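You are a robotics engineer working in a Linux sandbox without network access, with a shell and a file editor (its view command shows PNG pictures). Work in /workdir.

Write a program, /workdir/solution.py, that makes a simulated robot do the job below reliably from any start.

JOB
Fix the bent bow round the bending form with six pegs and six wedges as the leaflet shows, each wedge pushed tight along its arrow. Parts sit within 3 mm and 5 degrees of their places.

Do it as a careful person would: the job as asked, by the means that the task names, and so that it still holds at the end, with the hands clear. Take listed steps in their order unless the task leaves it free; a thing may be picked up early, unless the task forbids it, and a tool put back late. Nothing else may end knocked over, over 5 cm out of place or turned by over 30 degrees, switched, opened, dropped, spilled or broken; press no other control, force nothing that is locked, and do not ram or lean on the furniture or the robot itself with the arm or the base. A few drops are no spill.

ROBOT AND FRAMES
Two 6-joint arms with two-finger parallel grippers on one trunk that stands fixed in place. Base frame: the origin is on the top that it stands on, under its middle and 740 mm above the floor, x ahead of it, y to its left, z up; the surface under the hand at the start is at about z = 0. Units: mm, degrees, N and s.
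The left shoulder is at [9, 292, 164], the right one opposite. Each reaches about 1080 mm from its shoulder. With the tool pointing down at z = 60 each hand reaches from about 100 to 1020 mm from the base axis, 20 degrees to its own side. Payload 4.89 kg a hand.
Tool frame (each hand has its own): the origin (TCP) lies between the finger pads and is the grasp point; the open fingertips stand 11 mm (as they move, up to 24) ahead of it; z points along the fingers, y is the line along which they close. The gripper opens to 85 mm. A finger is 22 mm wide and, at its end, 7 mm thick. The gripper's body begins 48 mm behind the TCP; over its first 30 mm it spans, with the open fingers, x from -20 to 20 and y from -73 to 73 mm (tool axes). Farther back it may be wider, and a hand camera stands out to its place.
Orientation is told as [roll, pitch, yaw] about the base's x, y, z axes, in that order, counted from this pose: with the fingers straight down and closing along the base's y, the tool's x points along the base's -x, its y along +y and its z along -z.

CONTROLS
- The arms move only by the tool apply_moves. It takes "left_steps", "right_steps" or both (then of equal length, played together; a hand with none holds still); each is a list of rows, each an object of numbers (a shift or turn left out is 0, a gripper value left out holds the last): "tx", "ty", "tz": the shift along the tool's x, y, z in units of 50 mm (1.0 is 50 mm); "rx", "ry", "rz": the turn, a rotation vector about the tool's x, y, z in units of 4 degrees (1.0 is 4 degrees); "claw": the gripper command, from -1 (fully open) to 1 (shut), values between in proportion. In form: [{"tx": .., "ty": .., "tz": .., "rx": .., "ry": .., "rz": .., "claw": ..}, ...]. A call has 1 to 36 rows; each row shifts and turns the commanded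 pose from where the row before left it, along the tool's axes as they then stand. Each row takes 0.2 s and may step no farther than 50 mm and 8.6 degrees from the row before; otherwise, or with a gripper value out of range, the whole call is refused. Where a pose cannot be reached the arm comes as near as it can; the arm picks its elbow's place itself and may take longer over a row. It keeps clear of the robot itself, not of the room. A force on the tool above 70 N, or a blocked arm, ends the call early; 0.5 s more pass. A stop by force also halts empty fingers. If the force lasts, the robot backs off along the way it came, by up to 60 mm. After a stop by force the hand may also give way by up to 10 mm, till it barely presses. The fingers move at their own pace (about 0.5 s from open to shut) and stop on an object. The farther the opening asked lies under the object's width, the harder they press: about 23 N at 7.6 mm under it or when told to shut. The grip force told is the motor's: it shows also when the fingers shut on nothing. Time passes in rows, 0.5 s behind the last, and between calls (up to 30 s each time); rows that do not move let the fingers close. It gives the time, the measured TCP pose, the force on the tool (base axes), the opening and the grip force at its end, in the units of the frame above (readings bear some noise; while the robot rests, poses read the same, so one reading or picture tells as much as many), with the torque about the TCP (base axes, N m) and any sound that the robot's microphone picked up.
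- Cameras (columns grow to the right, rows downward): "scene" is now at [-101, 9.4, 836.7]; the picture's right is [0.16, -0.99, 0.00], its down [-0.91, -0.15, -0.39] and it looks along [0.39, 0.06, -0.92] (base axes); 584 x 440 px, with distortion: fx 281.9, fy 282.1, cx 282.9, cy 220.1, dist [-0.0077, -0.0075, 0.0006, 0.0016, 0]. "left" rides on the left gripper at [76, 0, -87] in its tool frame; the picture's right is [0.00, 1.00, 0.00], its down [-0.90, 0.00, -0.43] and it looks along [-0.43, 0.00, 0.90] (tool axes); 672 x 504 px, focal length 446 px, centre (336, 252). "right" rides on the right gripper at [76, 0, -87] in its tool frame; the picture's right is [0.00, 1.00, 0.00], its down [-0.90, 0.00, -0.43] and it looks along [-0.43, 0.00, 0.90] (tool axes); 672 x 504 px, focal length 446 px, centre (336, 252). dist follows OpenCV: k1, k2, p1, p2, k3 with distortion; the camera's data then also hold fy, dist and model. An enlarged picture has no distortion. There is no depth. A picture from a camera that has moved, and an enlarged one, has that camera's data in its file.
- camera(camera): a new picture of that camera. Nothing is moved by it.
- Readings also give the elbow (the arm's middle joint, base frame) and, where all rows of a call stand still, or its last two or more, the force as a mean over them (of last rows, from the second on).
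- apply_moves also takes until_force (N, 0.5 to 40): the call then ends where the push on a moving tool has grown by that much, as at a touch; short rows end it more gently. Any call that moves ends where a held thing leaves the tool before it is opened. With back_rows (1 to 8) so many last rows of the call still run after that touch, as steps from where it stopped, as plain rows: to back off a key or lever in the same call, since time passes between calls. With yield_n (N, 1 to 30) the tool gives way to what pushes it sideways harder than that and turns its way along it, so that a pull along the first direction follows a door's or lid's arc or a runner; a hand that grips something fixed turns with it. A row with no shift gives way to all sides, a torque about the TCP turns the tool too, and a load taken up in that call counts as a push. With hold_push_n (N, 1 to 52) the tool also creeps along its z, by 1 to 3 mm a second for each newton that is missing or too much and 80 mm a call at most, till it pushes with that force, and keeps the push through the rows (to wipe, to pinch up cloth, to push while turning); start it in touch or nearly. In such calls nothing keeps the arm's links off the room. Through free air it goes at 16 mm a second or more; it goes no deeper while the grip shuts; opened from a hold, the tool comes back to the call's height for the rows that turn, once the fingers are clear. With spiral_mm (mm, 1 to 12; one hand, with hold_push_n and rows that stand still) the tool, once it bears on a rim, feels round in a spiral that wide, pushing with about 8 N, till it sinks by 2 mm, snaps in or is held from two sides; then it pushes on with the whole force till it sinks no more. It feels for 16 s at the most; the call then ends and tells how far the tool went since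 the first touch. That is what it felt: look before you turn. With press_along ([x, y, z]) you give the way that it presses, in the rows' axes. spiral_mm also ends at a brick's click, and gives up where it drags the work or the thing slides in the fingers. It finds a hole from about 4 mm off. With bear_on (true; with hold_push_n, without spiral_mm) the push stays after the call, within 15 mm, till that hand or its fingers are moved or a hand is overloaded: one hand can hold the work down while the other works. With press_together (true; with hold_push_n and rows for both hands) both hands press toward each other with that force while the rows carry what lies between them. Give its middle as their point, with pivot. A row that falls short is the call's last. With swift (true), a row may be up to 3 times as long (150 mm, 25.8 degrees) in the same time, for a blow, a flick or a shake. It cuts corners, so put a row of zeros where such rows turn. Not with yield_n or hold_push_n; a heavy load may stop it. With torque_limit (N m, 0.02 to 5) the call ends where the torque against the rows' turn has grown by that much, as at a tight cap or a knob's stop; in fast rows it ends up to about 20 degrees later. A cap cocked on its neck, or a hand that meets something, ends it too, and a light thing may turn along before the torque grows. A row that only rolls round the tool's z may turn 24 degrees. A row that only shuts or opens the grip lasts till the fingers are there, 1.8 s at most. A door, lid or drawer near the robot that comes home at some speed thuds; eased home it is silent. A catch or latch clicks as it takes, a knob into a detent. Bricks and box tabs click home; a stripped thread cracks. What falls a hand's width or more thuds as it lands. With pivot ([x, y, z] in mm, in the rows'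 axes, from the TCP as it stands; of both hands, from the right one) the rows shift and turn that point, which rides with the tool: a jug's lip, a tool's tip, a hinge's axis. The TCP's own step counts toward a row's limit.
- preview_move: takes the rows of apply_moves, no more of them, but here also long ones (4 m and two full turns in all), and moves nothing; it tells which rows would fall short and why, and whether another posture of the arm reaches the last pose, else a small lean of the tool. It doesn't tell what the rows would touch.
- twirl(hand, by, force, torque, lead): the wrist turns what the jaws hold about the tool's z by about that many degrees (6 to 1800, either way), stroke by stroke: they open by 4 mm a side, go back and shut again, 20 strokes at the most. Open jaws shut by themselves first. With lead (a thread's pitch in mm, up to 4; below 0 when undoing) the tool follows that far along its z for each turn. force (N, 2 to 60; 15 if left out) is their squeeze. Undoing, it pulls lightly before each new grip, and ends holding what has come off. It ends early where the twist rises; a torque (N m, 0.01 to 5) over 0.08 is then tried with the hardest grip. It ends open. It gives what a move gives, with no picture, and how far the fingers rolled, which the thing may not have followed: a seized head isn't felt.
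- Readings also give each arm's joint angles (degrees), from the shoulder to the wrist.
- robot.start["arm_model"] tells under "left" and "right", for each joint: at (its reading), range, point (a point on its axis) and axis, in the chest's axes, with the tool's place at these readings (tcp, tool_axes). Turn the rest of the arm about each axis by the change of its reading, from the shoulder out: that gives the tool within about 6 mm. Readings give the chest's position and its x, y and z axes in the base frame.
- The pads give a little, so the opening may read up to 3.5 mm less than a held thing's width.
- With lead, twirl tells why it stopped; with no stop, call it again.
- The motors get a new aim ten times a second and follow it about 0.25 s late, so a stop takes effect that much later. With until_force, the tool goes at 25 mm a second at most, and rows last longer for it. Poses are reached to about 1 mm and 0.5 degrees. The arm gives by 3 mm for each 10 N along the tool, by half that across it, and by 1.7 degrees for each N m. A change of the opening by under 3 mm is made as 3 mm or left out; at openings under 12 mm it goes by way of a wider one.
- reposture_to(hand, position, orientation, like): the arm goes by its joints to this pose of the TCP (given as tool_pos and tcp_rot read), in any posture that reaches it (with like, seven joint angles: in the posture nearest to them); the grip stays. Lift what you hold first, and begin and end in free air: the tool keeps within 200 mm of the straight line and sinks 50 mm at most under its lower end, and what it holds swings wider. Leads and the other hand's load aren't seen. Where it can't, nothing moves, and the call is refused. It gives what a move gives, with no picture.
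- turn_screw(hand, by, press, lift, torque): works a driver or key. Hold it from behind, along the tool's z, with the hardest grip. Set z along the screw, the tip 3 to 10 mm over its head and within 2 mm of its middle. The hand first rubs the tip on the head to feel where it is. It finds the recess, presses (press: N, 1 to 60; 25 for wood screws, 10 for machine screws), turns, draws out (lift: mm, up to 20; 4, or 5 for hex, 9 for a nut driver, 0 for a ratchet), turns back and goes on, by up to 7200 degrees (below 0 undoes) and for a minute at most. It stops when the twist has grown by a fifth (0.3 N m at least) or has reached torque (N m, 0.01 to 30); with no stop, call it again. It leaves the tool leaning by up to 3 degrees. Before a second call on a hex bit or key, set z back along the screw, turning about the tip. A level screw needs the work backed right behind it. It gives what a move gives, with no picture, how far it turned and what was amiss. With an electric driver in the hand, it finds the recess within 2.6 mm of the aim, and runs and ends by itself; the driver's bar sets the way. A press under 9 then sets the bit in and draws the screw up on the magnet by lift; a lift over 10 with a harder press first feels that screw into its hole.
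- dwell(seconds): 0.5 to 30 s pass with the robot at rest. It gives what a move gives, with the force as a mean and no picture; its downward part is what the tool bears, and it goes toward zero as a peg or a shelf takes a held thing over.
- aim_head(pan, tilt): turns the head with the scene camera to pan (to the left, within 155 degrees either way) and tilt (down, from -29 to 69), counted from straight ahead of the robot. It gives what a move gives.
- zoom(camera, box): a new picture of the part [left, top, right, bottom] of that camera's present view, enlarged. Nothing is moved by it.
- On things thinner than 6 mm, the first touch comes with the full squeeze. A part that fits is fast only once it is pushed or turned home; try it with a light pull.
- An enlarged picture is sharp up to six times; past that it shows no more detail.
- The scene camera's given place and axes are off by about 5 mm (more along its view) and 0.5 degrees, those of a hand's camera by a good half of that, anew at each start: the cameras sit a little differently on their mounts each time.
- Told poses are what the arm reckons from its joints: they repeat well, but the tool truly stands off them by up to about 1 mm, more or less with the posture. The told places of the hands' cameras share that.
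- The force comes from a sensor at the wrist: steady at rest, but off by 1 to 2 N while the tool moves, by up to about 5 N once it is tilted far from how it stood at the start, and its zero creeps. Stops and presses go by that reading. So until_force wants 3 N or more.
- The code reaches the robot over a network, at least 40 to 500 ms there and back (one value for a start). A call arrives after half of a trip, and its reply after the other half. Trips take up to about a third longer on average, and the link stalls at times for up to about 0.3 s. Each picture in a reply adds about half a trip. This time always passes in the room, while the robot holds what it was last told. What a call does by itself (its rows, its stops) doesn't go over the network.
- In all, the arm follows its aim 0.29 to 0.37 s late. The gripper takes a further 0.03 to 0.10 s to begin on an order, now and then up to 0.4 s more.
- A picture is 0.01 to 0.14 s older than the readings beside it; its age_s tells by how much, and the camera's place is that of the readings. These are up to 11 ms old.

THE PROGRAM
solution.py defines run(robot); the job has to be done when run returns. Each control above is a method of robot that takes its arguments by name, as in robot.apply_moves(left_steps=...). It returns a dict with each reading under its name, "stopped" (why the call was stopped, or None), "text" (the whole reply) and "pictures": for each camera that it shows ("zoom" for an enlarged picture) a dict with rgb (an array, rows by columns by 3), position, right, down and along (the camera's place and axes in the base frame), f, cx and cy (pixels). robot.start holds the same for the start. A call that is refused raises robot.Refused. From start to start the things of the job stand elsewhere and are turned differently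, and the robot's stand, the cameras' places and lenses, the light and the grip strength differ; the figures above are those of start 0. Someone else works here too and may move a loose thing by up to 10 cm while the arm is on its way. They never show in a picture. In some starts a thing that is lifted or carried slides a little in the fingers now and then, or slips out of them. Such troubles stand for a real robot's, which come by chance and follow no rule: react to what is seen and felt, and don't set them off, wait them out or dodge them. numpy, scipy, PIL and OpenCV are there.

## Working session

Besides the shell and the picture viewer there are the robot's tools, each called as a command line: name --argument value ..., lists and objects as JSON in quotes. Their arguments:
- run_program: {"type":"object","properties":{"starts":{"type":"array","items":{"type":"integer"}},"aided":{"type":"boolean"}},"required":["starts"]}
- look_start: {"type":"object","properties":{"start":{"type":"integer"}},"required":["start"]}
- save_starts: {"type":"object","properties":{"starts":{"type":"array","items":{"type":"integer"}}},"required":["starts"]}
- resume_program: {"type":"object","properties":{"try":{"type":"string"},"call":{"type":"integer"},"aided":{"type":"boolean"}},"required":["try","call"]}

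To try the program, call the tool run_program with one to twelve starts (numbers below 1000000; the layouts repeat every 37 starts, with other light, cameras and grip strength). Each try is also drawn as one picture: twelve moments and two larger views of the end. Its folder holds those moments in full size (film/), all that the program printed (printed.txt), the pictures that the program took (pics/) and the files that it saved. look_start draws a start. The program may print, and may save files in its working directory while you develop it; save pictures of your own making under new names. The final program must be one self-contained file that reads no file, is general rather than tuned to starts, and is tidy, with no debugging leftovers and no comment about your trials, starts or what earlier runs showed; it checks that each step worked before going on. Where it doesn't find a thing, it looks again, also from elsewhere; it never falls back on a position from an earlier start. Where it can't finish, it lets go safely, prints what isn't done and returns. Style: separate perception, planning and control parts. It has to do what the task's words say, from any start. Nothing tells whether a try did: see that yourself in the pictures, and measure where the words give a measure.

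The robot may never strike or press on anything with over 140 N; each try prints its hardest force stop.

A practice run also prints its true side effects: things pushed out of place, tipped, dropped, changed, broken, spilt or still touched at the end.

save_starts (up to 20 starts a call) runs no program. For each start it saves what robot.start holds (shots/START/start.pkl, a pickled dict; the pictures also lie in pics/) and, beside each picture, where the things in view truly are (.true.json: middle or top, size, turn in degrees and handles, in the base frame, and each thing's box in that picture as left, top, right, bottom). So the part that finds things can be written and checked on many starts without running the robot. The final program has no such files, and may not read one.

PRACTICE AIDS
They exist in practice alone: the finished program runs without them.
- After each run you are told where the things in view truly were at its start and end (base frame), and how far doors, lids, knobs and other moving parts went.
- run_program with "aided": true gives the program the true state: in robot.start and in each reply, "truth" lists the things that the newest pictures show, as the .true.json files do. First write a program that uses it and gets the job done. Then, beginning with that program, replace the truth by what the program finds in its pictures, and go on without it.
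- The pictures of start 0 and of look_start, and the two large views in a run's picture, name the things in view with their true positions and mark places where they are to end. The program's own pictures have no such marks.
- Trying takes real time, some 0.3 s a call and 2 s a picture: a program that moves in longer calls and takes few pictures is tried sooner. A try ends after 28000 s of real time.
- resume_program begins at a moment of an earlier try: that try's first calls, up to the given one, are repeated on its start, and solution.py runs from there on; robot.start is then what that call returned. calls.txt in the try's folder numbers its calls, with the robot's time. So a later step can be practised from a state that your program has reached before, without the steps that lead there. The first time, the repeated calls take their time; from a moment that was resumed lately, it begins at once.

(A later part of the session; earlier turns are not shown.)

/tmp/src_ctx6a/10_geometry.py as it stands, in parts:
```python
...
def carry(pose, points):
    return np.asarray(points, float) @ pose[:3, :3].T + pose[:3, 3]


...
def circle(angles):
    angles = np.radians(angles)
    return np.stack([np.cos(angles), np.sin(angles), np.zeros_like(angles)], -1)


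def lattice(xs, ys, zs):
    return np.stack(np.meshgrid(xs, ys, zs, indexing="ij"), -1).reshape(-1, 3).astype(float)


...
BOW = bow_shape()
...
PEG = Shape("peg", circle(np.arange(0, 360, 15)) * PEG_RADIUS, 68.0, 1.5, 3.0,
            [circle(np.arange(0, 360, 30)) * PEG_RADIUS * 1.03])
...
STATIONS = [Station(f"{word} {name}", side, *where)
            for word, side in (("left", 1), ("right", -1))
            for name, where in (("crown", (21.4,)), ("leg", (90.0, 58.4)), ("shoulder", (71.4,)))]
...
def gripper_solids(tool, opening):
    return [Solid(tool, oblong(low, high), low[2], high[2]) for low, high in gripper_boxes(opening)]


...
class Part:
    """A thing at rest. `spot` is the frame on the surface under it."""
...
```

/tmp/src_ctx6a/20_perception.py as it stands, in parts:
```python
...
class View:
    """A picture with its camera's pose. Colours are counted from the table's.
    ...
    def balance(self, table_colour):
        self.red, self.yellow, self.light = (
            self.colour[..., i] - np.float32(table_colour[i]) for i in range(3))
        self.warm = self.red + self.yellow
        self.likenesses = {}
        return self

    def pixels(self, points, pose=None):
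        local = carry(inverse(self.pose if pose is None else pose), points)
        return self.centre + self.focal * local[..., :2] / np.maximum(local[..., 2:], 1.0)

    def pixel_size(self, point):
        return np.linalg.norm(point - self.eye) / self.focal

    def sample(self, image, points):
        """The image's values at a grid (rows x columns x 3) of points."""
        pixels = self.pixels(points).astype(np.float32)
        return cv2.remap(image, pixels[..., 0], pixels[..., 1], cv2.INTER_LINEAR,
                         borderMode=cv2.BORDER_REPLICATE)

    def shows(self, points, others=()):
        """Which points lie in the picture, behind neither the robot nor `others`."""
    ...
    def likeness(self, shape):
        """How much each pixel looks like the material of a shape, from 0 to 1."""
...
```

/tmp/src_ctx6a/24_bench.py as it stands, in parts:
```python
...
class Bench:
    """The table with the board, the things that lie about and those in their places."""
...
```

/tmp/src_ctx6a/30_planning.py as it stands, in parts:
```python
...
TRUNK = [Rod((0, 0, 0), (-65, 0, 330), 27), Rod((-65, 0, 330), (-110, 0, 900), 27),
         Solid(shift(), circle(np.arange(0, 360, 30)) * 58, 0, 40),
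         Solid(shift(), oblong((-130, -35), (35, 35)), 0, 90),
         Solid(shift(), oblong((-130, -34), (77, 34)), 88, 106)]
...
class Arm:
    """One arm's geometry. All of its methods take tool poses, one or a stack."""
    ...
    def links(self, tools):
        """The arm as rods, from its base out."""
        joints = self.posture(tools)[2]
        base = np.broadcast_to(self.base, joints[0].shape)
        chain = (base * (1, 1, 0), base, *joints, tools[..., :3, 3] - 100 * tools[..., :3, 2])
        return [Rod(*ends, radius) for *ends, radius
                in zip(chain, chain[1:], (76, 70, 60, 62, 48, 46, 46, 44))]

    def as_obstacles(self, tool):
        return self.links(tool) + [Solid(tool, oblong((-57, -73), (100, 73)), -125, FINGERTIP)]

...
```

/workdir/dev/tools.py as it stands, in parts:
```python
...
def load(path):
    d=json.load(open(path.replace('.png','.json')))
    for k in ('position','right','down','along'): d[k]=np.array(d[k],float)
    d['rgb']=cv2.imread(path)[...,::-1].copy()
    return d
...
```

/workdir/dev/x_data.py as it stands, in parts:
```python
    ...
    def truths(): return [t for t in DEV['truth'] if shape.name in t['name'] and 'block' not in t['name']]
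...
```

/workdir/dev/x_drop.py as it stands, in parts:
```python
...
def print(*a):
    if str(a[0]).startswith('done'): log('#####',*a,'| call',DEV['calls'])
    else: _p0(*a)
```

run_program --starts '[0,8,12,13,14,22,24,25]' --aided true

```text
start 0: the program ran to its end; ended at 187 s after 98 calls; force stops 0; side effects: none; picture: runs/025_start0/film.png
truly, at the start (base frame, mm): bent oak bow middle [321.0, 430.0, 10.0], turned 107.0 degrees; walnut peg middle [414.0, -212.0, 40.0], turned -72.0 degrees; cherry wedge middle [35.0, -287.0, 11.0], turned -110.0 degrees; walnut peg middle [429.0, -260.0, 40.0], turned -72.0 degrees; cherry wedge middle [294.0, -237.0, 11.0], turned -19.0 degrees; walnut peg middle [444.0, -307.0, 40.0], turned -72.0 degrees; cherry wedge middle [582.0, -257.0, 11.0], turned -153.0 degrees; walnut peg middle [462.0, -197.0, 40.0], turned -72.0 degrees; cherry wedge middle [583.0, -368.0, 11.0], turned 63.0 degrees; walnut peg middle [477.0, -245.0, 40.0], turned -72.0 degrees; cherry wedge middle [164.0, -78.0, 11.0], turned 24.0 degrees; walnut peg middle [492.0, -292.0, 40.0], turned -72.0 degrees; leaflet middle [622.0, 72.0, 133.0], turned -91.0 degrees; peg block middle [453.0, -252.0, 13.0], turned -72.0 degrees
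truly, at the end (base frame, mm): bent oak bow middle [319.0, 427.0, 10.0], turned 106.0 degrees; cherry wedge middle [35.0, -287.0, 11.0], turned -110.0 degrees; cherry wedge middle [583.0, -368.0, 11.0], turned 63.0 degrees; cherry wedge middle [164.0, -78.0, 11.0], turned 24.0 degrees; cherry wedge middle [202.0, -363.0, 11.0], turned -80.0 degrees; leaflet middle [622.0, 72.0, 133.0], turned -91.0 degrees

start 8: the program ran to its end; ended at 211 s after 100 calls; force stops 0; side effects: none; picture: runs/025_start8/film.png
truly, at the start (base frame, mm): bent oak bow middle [249.0, 259.0, 10.0], turned 85.0 degrees; walnut peg middle [375.0, -290.0, 40.0], turned -80.0 degrees; cherry wedge middle [286.0, -330.0, 11.0], turned -34.0 degrees; walnut peg middle [383.0, -339.0, 40.0], turned -80.0 degrees; cherry wedge middle [464.0, -490.0, 11.0], turned 145.0 degrees; walnut peg middle [391.0, -388.0, 40.0], turned -80.0 degrees; cherry wedge middle [674.0, -349.0, 11.0], turned -90.0 degrees; walnut peg middle [424.0, -281.0, 40.0], turned -80.0 degrees; cherry wedge middle [157.0, -240.0, 11.0], turned -134.0 degrees; walnut peg middle [432.0, -331.0, 40.0], turned -80.0 degrees; cherry wedge middle [232.0, -525.0, 11.0], turned -81.0 degrees; walnut peg middle [441.0, -380.0, 40.0], turned -80.0 degrees; leaflet middle [644.0, -52.0, 133.0], turned -91.0 degrees; peg block middle [408.0, -335.0, 13.0], turned -80.0 degrees
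truly, at the end (base frame, mm): bent oak bow middle [289.0, 70.0, 33.0], turned 26.0 degrees; walnut peg middle [375.0, -290.0, 40.0], turned -80.0 degrees; cherry wedge middle [286.0, -330.0, 11.0], turned -34.0 degrees; walnut peg middle [383.0, -339.0, 40.0], turned -80.0 degrees; cherry wedge middle [464.0, -490.0, 11.0], turned 145.0 degrees; walnut peg middle [391.0, -388.0, 40.0], turned -80.0 degrees; walnut peg middle [424.0, -281.0, 40.0], turned -80.0 degrees; cherry wedge middle [157.0, -240.0, 11.0], turned -134.0 degrees; walnut peg middle [432.0, -331.0, 40.0], turned -80.0 degrees; cherry wedge middle [232.0, -525.0, 11.0], turned -81.0 degrees; walnut peg middle [441.0, -380.0, 40.0], turned -80.0 degrees; cherry wedge middle [300.0, -465.0, 11.0], turned 52.0 degrees; leaflet middle [644.0, -52.0, 133.0], turned -91.0 degrees

start 12: the program ran to its end; ended at 175 s after 93 calls; force stops 0; side effects: none; picture: runs/025_start12/film.png
truly, at the start (base frame, mm): bent oak bow middle [335.0, 451.0, 10.0], turned 155.0 degrees; walnut peg middle [426.0, -202.0, 40.0], turned -111.0 degrees; walnut peg middle [408.0, -248.0, 40.0], turned -111.0 degrees; cherry wedge middle [255.0, -300.0, 11.0], turned -9.0 degrees; walnut peg middle [390.0, -295.0, 40.0], turned -111.0 degrees; cherry wedge middle [260.0, -419.0, 11.0], turned 2.0 degrees; walnut peg middle [472.0, -220.0, 40.0], turned -111.0 degrees; cherry wedge middle [400.0, -388.0, 11.0], turned 137.0 degrees; walnut peg middle [455.0, -266.0, 40.0], turned -111.0 degrees; walnut peg middle [437.0, -313.0, 40.0], turned -111.0 degrees; cherry wedge middle [594.0, -271.0, 11.0], turned 24.0 degrees; peg block middle [431.0, -257.0, 13.0], turned -111.0 degrees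; leaflet middle [622.0, 16.0, 133.0], turned -89.0 degrees
truly, at the end (base frame, mm): bent oak bow middle [441.0, 368.0, 10.0], turned 106.0 degrees; walnut peg middle [426.0, -202.0, 40.0], turned -111.0 degrees; cherry wedge middle [191.0, -427.0, 11.0], turned -101.0 degrees; walnut peg middle [408.0, -248.0, 40.0], turned -111.0 degrees; cherry wedge middle [255.0, -300.0, 11.0], turned -9.0 degrees; walnut peg middle [390.0, -295.0, 40.0], turned -111.0 degrees; cherry wedge middle [260.0, -419.0, 11.0], turned 2.0 degrees; walnut peg middle [472.0, -220.0, 40.0], turned -111.0 degrees; cherry wedge middle [400.0, -388.0, 11.0], turned 137.0 degrees; walnut peg middle [455.0, -266.0, 40.0], turned -111.0 degrees; cherry wedge middle [154.0, -301.0, 11.0], turned 154.0 degrees; walnut peg middle [437.0, -313.0, 40.0], turned -111.0 degrees; cherry wedge middle [594.0, -271.0, 11.0], turned 24.0 degrees

start 13: the program ran to its end; ended at 207 s after 100 calls; force stops 0; side effects: none; picture: runs/025_start13/film.png
truly, at the start (base frame, mm): bent oak bow middle [288.0, 401.0, 10.0], turned 123.0 degrees; walnut peg middle [489.0, -212.0, 40.0], turned -88.0 degrees; cherry wedge middle [286.0, -208.0, 11.0], turned 54.0 degrees; walnut peg middle [491.0, -262.0, 40.0], turned -88.0 degrees; walnut peg middle [493.0, -312.0, 40.0], turned -88.0 degrees; cherry wedge middle [363.0, -350.0, 11.0], turned 155.0 degrees; walnut peg middle [539.0, -210.0, 40.0], turned -88.0 degrees; cherry wedge middle [188.0, -182.0, 11.0], turned -88.0 degrees; walnut peg middle [541.0, -260.0, 40.0], turned -88.0 degrees; cherry wedge middle [197.0, -271.0, 11.0], turned -44.0 degrees; walnut peg middle [543.0, -310.0, 40.0], turned -88.0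 degrees; cherry wedge middle [376.0, -223.0, 11.0], turned -159.0 degrees; leaflet middle [620.0, 56.0, 133.0], turned -89.0 degrees; peg block middle [516.0, -261.0, 13.0], turned -88.0 degrees
truly, at the end (base frame, mm): bent oak bow middle [362.0, 269.0, 29.0], turned 77.0 degrees; walnut peg middle [489.0, -212.0, 40.0], turned -88.0 degrees; walnut peg middle [491.0, -262.0, 40.0], turned -88.0 degrees; walnut peg middle [539.0, -210.0, 40.0], turned -88.0 degrees; cherry wedge middle [188.0, -182.0, 11.0], turned -88.0 degrees; walnut peg middle [541.0, -260.0, 40.0], turned -88.0 degrees; leaflet middle [620.0, 56.0, 133.0], turned -89.0 degrees

start 14: the program ran to its end; ended at 179 s after 94 calls; force stops 0; side effects: none; picture: runs/025_start14/film.png
truly, at the start (base frame, mm): bent oak bow middle [346.0, 435.0, 10.0], turned -62.0 degrees; walnut peg middle [483.0, -225.0, 40.0], turned -111.0 degrees; cherry wedge middle [284.0, -227.0, 11.0], turned 145.0 degrees; walnut peg middle [465.0, -272.0, 40.0], turned -111.0 degrees; cherry wedge middle [358.0, -350.0, 11.0], turned 96.0 degrees; walnut peg middle [447.0, -318.0, 40.0], turned -111.0 degrees; cherry wedge middle [199.0, -182.0, 11.0], turned 21.0 degrees; walnut peg middle [530.0, -243.0, 40.0], turned -111.0 degrees; cherry wedge middle [144.0, 39.0, 11.0], turned 159.0 degrees; walnut peg middle [512.0, -290.0, 40.0], turned -111.0 degrees; cherry wedge middle [303.0, -431.0, 11.0], turned -91.0 degrees; walnut peg middle [494.0, -336.0, 40.0], turned -111.0 degrees; cherry wedge middle [167.0, -20.0, 11.0], turned -178.0 degrees; leaflet middle [620.0, 60.0, 133.0], turned -92.0 degrees; peg block middle [488.0, -281.0, 13.0], turned -111.0 degrees
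truly, at the end (base frame, mm): bent oak bow middle [348.0, 415.0, 10.0], turned -62.0 degrees; walnut peg middle [483.0, -225.0, 40.0], turned -111.0 degrees; cherry wedge middle [284.0, -227.0, 11.0], turned 145.0 degrees; walnut peg middle [465.0, -272.0, 40.0], turned -111.0 degrees; cherry wedge middle [358.0, -350.0, 11.0], turned 96.0 degrees; walnut peg middle [447.0, -318.0, 40.0], turned -111.0 degrees; cherry wedge middle [199.0, -182.0, 11.0], turned 21.0 degrees; walnut peg middle [530.0, -243.0, 40.0], turned -111.0 degrees; cherry wedge middle [144.0, 39.0, 11.0], turned 159.0 degrees; walnut peg middle [512.0, -290.0, 40.0], turned -111.0 degrees; cherry wedge middle [303.0, -431.0, 11.0], turned -91.0 degrees; walnut peg middle [494.0, -336.0, 40.0], turned -111.0 degrees; cherry wedge middle [167.0, -20.0, 11.0], turned -178.0 degrees

start 22: the program ran to its end; ended at 234 s after 116 calls; force stops 0; side effects: none; picture: runs/025_start22/film.png
truly, at the start (base frame, mm): bent oak bow middle [397.0, 355.0, 10.0], turned 84.0 degrees; walnut peg middle [446.0, -286.0, 40.0], turned -95.0 degrees; cherry wedge middle [638.0, -310.0, 11.0], turned -106.0 degrees; walnut peg middle [442.0, -336.0, 40.0], turned -95.0 degrees; cherry wedge middle [265.0, -286.0, 11.0], turned 105.0 degrees; walnut peg middle [437.0, -385.0, 40.0], turned -95.0 degrees; cherry wedge middle [242.0, -199.0, 11.0], turned -162.0 degrees; walnut peg middle [496.0, -290.0, 40.0], turned -95.0 degrees; cherry wedge middle [492.0, -476.0, 11.0], turned 114.0 degrees; walnut peg middle [492.0, -340.0, 40.0], turned -95.0 degrees; cherry wedge middle [158.0, -125.0, 11.0], turned -169.0 degrees; walnut peg middle [487.0, -390.0, 40.0], turned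 -95.0 degrees; leaflet middle [624.0, 0.0, 133.0], turned -90.0 degrees; peg block middle [467.0, -338.0, 13.0], turned -95.0 degrees
truly, at the end (base frame, mm): bent oak bow middle [392.0, 77.0, 53.0], turned -18.0 degrees; walnut peg middle [446.0, -286.0, 40.0], turned -95.0 degrees; cherry wedge middle [638.0, -310.0, 11.0], turned -106.0 degrees; walnut peg middle [442.0, -336.0, 40.0], turned -95.0 degrees; cherry wedge middle [265.0, -286.0, 11.0], turned 105.0 degrees; walnut peg middle [437.0, -385.0, 40.0], turned -95.0 degrees; cherry wedge middle [242.0, -199.0, 11.0], turned -162.0 degrees; walnut peg middle [496.0, -290.0, 40.0], turned -95.0 degrees; cherry wedge middle [492.0, -476.0, 11.0], turned 114.0 degrees; walnut peg middle [492.0, -340.0, 40.0], turned -95.0 degrees; cherry wedge middle [158.0, -125.0, 11.0], turned -169.0 degrees; walnut peg middle [487.0, -390.0, 40.0], turned -95.0 degrees; cherry wedge middle [244.0, -435.0, 11.0], turned -56.0 degrees; leaflet middle [624.0, 0.0, 133.0], turned -90.0 degrees

start 24: the program ran to its end; ended at 211 s after 99 calls; force stops 0; side effects: none; picture: runs/025_start24/film.png
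truly, at the start (base frame, mm): bent oak bow middle [249.0, 371.0, 10.0], turned 100.0 degrees; walnut peg middle [427.0, -255.0, 40.0], turned -101.0 degrees; cherry wedge middle [192.0, -141.0, 11.0], turned 94.0 degrees; walnut peg middle [418.0, -304.0, 40.0], turned -101.0 degrees; walnut peg middle [408.0, -353.0, 40.0], turned -101.0 degrees; cherry wedge middle [360.0, -459.0, 11.0], turned -59.0 degrees; walnut peg middle [476.0, -265.0, 40.0], turned -101.0 degrees; cherry wedge middle [255.0, -223.0, 11.0], turned -51.0 degrees; walnut peg middle [467.0, -314.0, 40.0], turned -101.0 degrees; walnut peg middle [457.0, -363.0, 40.0], turned -101.0 degrees; cherry wedge middle [140.0, -283.0, 11.0], turned 6.0 degrees; leaflet middle [649.0, -25.0, 133.0], turned -91.0 degrees; peg block middle [442.0, -309.0, 13.0], turned -101.0 degrees
truly, at the end (base frame, mm): bent oak bow middle [345.0, 214.0, 35.0], turned 48.0 degrees; walnut peg middle [427.0, -255.0, 40.0], turned -101.0 degrees; cherry wedge middle [192.0, -141.0, 11.0], turned 94.0 degrees; walnut peg middle [418.0, -304.0, 40.0], turned -101.0 degrees; cherry wedge middle [283.0, -421.0, 11.0], turned -142.0 degrees; walnut peg middle [408.0, -353.0, 40.0], turned -101.0 degrees; cherry wedge middle [360.0, -459.0, 11.0], turned -59.0 degrees; walnut peg middle [476.0, -265.0, 40.0], turned -101.0 degrees; cherry wedge middle [255.0, -223.0, 11.0], turned -51.0 degrees; walnut peg middle [467.0, -314.0, 40.0], turned -101.0 degrees; walnut peg middle [457.0, -363.0, 40.0], turned -101.0 degrees; cherry wedge middle [140.0, -283.0, 11.0], turned 6.0 degrees

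start 25: the program ran to its end; ended at 179 s after 104 calls; force stops 0; side effects: none; picture: runs/025_start25/film.png
truly, at the start (base frame, mm): bent oak bow middle [469.0, 449.0, 10.0], turned 41.0 degrees; walnut peg middle [490.0, -246.0, 40.0], turned -82.0 degrees; cherry wedge middle [386.0, -223.0, 11.0], turned 88.0 degrees; walnut peg middle [497.0, -296.0, 40.0], turned -82.0 degrees; cherry wedge middle [374.0, -409.0, 11.0], turned -2.0 degrees; walnut peg middle [505.0, -345.0, 40.0], turned -82.0 degrees; cherry wedge middle [181.0, -105.0, 11.0], turned 120.0 degrees; walnut peg middle [540.0, -239.0, 40.0], turned -82.0 degrees; cherry wedge middle [262.0, -185.0, 11.0], turned 175.0 degrees; walnut peg middle [547.0, -288.0, 40.0], turned -82.0 degrees; cherry wedge middle [347.0, -334.0, 11.0], turned 10.0 degrees; walnut peg middle [554.0, -338.0, 40.0], turned -82.0 degrees; cherry wedge middle [175.0, -212.0, 11.0], turned 41.0 degrees; leaflet middle [619.0, 55.0, 133.0], turned -89.0 degrees; peg block middle [522.0, -292.0, 13.0], turned -82.0 degrees
truly, at the end (base frame, mm): bent oak bow middle [522.0, 512.0, 10.0], turned 41.0 degrees; walnut peg middle [490.0, -246.0, 40.0], turned -82.0 degrees; cherry wedge middle [386.0, -223.0, 11.0], turned 88.0 degrees; walnut peg middle [497.0, -296.0, 40.0], turned -82.0 degrees; cherry wedge middle [374.0, -409.0, 11.0], turned -2.0 degrees; walnut peg middle [505.0, -345.0, 40.0], turned -82.0 degrees; cherry wedge middle [181.0, -105.0, 11.0], turned 120.0 degrees; walnut peg middle [540.0, -239.0, 40.0], turned -82.0 degrees; cherry wedge middle [262.0, -185.0, 11.0], turned 175.0 degrees; walnut peg middle [547.0, -288.0, 40.0], turned -82.0 degrees; cherry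 wedge middle [347.0, -334.0, 11.0], turned 10.0 degrees; walnut peg middle [554.0, -338.0, 40.0], turned -82.0 degrees; cherry wedge middle [175.0, -212.0, 11.0], turned 41.0 degrees
```

```bash
cd /workdir && cat dev/viz.py; cat > dev/fdata.py <<'E'
from viz import *
import viz,pickle,glob
_G=vars(viz)
class _U(pickle.Unpickler):
    def persistent_load(s,k): return STATIONS[k-1000] if isinstance(k,int) else _G[k]
_st=pickle.load(open('shots/0/start.pkl','rb'))
ARMS={k:Arm(_st['arm_model'][k],np.array(_st['chest position'])) for k in('left','right')}
FILES=sorted(glob.glob('runs/02[45]_*/fall_*.pkl'))
def case(f):
    shape,t,data,b=_U(open(f,'rb')).load()
    bench=Bench(*b[:2]); bench.loose=[Part(*p) for p in b[2]]; bench.fitted={k:Part(*p) for k,p in b[3].items()}
    views=[];truths={}
    for pic,mount,colour,pose,opening,ppose,name,tr in data:
        robot=gripper_solids(pose,opening)+ARMS[name].links(pose)+TRUNK+ARMS['left' if name=='right' else 'right'].as_obstacles(ppose)
        views.append(View(pic,mount,robot).balance(colour))
        for q in tr: truths[tuple(np.round(np.array(q['centre'])/4))]=q
    return shape,t,views,bench,list(truths.values())
def rgb(v): return np.clip(v.tone**2-4,0,255).astype(np.uint8)[...,::-1].copy()
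def crop(v,im,c,r,n=220):
    u=v.pixels(np.array(c,float)); k=r/v.pixel_size(np.array(c,float))
    M=np.array([[n/2/k,0,n/2-u[0]*n/2/k],[0,n/2/k,n/2-u[1]*n/2/k]])
    return cv2.warpAffine(im,M,(n,n))
E
cat > /tmp/a.py <<'E'
import sys; sys.path.insert(0,'dev')
from fdata import *
rows=[]
for i,f in enumerate(FILES):
    shape,t,views,bench,tr=case(f)
    print(i,f[5:],shape.name,t['centre'],t['tilt'],len(views)) if (t['tilt'] not in (0,90,180) or t['centre'][2]>55 or len(views)<3) else 0
    if t['tilt'] not in (0,90,180) or (shape is PEG and t['centre'][2]>70):
        r=150 if shape is BOW else 60
        ims=[]
        for v in (views*3)[:3]: ims+=[crop(v,rgb(v),t['centre'],r,200),crop(v,np.dstack([(v.likeness(shape)*255).astype(np.uint8)]*3),t['centre'],r,200)]
        rows.append(np.hstack(ims))
cv2.imwrite('/tmp/m.png',np.vstack(rows))
E
python3 /tmp/a.py
```

```text
import sys; sys.path.insert(0,'/workdir'); sys.path.insert(0,'/workdir/dev')
import numpy as np, cv2
from solution import *
from tools import load
np.set_printoptions(suppress=True,precision=2,linewidth=200)
def tool_of(pic):
    told=View(pic,np.eye(4)).told
    c,s=np.cos(np.radians(25.4)),np.sin(np.radians(25.4))
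    M=np.eye(4); M[:3,0]=(0,1,0); M[:3,1]=(-c,0,-s); M[:3,2]=(-s,0,c); M[:3,3]=(76.4,0,-87)
    return told@inverse(M)
def draw(im,view,shape,pose,k=1,col=(0,255,0)):
    for cr,cc in((False,col),(True,(255,255,0))):
        p,_=shape.edges(pose,view.eye,cr)
        for u,v in view.pixels(p):
            if abs(u)<5000 and abs(v)<5000: cv2.circle(im,(int(round(((u+.5)*k-.5)*8)),int(round(((v+.5)*k-.5)*8))),6,cc,-1,cv2.LINE_AA,3)
def say(p): return f"({p[0,3]:.1f},{p[1,3]:.1f},{p[2,3]:.1f}) yaw {yaw_of(p):.1f} tilt {tilt_of(p):.1f}"
0 024_start0/fall_142.pkl peg [397.0, 124.0, 88.0] 0 3
7 024_start0/fall_330.pkl wedge [272.0, 83.0, 65.0] 0 3
9 024_start1/fall_140.pkl peg [507.0, -262.0, 23.0] 119 3
15 024_start1/fall_290.pkl wedge [312.0, -14.0, 65.0] 0 3
31 024_start13/fall_341.pkl wedge [311.0, 20.0, 65.0] 180 3
32 024_start14/fall_136.pkl peg [483.0, -80.0, 64.0] 0 3
38 024_start14/fall_282.pkl wedge [289.0, 61.0, 65.0] 0 3
45 024_start22/fall_275.pkl wedge [529.0, 45.0, 19.0] 146 3
51 024_start24/fall_190.pkl peg [466.0, -87.0, 64.0] 0 3
62 024_start8/fall_238.pkl peg [343.0, -69.0, 88.0] 0 3
68 025_start13/fall_100.pkl bow [362.0, 269.0, 29.0] 10 3
70 025_start22/fall_116.pkl bow [392.0, 77.0, 53.0] 7 3
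71 025_start24/fall_99.pkl bow [345.0, 214.0, 35.0] 14 3
73 025_start8/fall_100.pkl bow [289.0, 70.0, 33.0] 13 3
```

View /tmp/m.png

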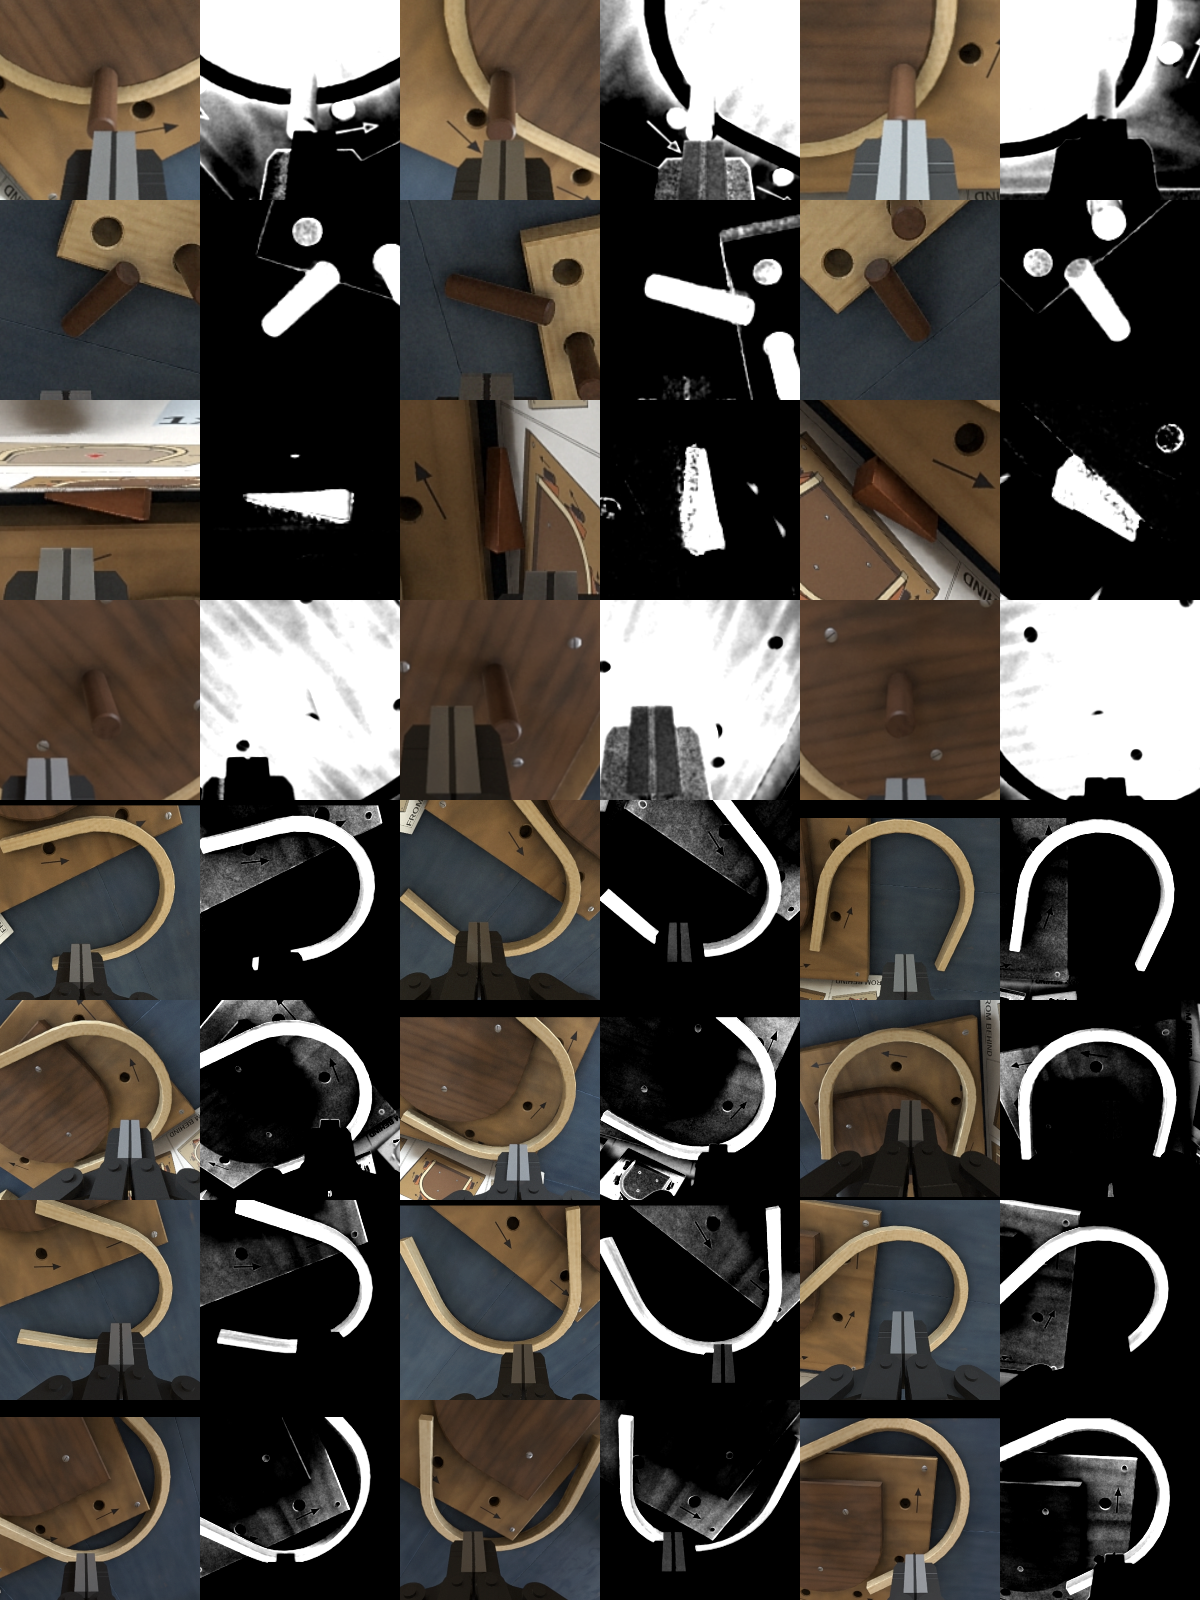

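```bash
cd /workdir && cat > /tmp/a.py <<'E'
import sys; sys.path.insert(0,'dev')
from fdata import *
rows=[]
def st(v,P,oth=()):
    P=P[v.shows(P,oth)]
    if len(P)<4: return None
    c=np.array([v.sample(im,P[None])[0] for im in (v.red,v.yellow,v.light,v.red-v.yellow)])
    return np.percentile(c,(10,50,90),axis=1).T
for i,f in enumerate(FILES):
    shape,t,views,bench,tr=case(f)
    if shape is PEG and t['centre'][2] in (38,64,88):
        v=views[0]; c=np.array(t['centre'])
        P=c+(lattice([0],[0],np.linspace(-25,30,20)) if t['tilt']==0 else np.linspace(-28,28,20)[:,None]*circle(np.array(t['yaw']+90)))
        a=st(v,P); fm=st(v,carry(bench.board,lattice(np.arange(-70,70,7),np.arange(-60,60,7),[54]))); b=st(v,carry(bench.board,lattice(np.arange(-70,70,7),(-160,160,-150,150),[30])))
        f2=lambda a: 'None' if a is None else ' '.join(f'{r[0]:.2f}/{r[1]:.2f}/{r[2]:.2f}' for r in a)
        print(i,'peg',f2(a),'| form',f2(fm),'| board',f2(b))
    if i in (0,62):
        ims=[]
        for v in views: ims+=[np.dstack([crop(v,np.clip((v.red-v.yellow+0.1)*255*4,0,255).astype(np.uint8),t['centre'],90,220)]*3),np.dstack([crop(v,np.clip((v.red-0.2)*255*4,0,255).astype(np.uint8),t['centre'],90,220)]*3)]
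        rows.append(np.hstack(ims))
cv2.imwrite('/tmp/m.png',np.vstack(rows))
E
python3 /tmp/a.py
```

```text
0 peg 0.47/0.49/0.49 0.43/0.45/0.47 -0.33/-0.25/-0.22 0.01/0.04/0.06 | form 0.40/0.43/0.45 0.40/0.44/0.47 -0.23/-0.14/-0.04 -0.03/-0.01/0.01 | board 0.38/0.39/0.41 0.50/0.53/0.55 0.24/0.37/0.43 -0.16/-0.14/-0.11
4 peg 0.46/0.47/0.48 0.39/0.41/0.43 -0.31/-0.29/-0.27 0.04/0.06/0.09 | form 0.40/0.42/0.43 0.38/0.41/0.44 -0.16/-0.08/0.02 -0.01/0.00/0.02 | board 0.37/0.39/0.41 0.44/0.52/0.56 -0.32/0.18/0.33 -0.17/-0.12/-0.04
8 peg 0.41/0.44/0.46 0.33/0.36/0.37 -0.27/-0.22/-0.14 0.04/0.08/0.11 | form 0.40/0.43/0.45 0.40/0.44/0.47 -0.16/-0.08/0.01 -0.04/-0.01/0.02 | board 0.38/0.40/0.41 0.51/0.53/0.54 0.31/0.39/0.43 -0.15/-0.12/-0.10
24 peg 0.39/0.40/0.42 0.31/0.33/0.34 -0.29/-0.24/-0.19 0.06/0.08/0.08 | form 0.41/0.43/0.45 0.41/0.46/0.49 -0.33/-0.26/-0.18 -0.05/-0.02/0.00 | board 0.38/0.41/0.43 0.36/0.54/0.58 -0.35/0.07/0.16 -0.16/-0.13/0.07
25 peg 0.39/0.40/0.42 0.31/0.32/0.34 -0.13/-0.05/0.01 0.06/0.08/0.09 | form 0.39/0.42/0.44 0.39/0.43/0.45 -0.06/0.04/0.12 -0.02/-0.01/0.01 | board 0.37/0.40/0.41 0.47/0.53/0.55 0.20/0.41/0.48 -0.15/-0.13/-0.09
32 peg None | form 0.39/0.42/0.44 0.39/0.43/0.46 -0.08/0.02/0.12 -0.02/-0.01/0.01 | board 0.36/0.37/0.39 0.40/0.53/0.55 -0.37/0.39/0.47 -0.18/-0.15/-0.05
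50 peg 0.40/0.41/0.41 0.32/0.33/0.34 -0.23/-0.20/-0.18 0.07/0.08/0.08 | form 0.40/0.42/0.44 0.39/0.42/0.45 -0.10/-0.01/0.08 -0.01/0.00/0.02 | board 0.39/0.40/0.40 0.51/0.53/0.55 0.37/0.44/0.46 -0.16/-0.13/-0.11
51 peg 0.45/0.48/0.49 0.40/0.48/0.49 -0.46/-0.44/-0.18 -0.02/0.01/0.05 | form 0.40/0.42/0.44 0.39/0.42/0.45 -0.10/-0.02/0.06 -0.01/0.00/0.02 | board 0.37/0.39/0.40 0.45/0.52/0.55 0.29/0.41/0.44 -0.16/-0.13/-0.08
57 peg 0.41/0.42/0.43 0.33/0.33/0.34 0.07/0.08/0.09 0.07/0.09/0.09 | form 0.39/0.42/0.44 0.39/0.42/0.45 -0.11/0.02/0.10 -0.02/-0.00/0.01 | board 0.36/0.39/0.39 0.45/0.51/0.53 0.32/0.48/0.51 -0.14/-0.12/-0.08
59 peg 0.41/0.42/0.43 0.32/0.33/0.34 0.04/0.05/0.06 0.07/0.08/0.10 | form 0.40/0.42/0.44 0.39/0.42/0.44 -0.03/0.08/0.14 -0.01/-0.00/0.02 | board 0.34/0.38/0.39 0.43/0.52/0.53 0.35/0.58/0.59 -0.15/-0.13/-0.08
60 peg 0.44/0.45/0.47 0.37/0.40/0.42 -0.34/-0.32/-0.28 0.05/0.06/0.07 | form 0.39/0.42/0.44 0.38/0.42/0.45 -0.12/-0.03/0.07 -0.02/-0.00/0.02 | board 0.39/0.40/0.41 0.51/0.53/0.54 0.32/0.40/0.44 -0.13/-0.12/-0.11
62 peg 0.47/0.48/0.49 0.41/0.43/0.44 -0.29/-0.25/-0.21 0.03/0.05/0.07 | form 0.39/0.42/0.45 0.38/0.43/0.47 -0.18/-0.04/0.06 -0.02/-0.00/0.02 | board 0.38/0.40/0.41 0.50/0.53/0.55 0.28/0.42/0.50 -0.14/-0.13/-0.11
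```

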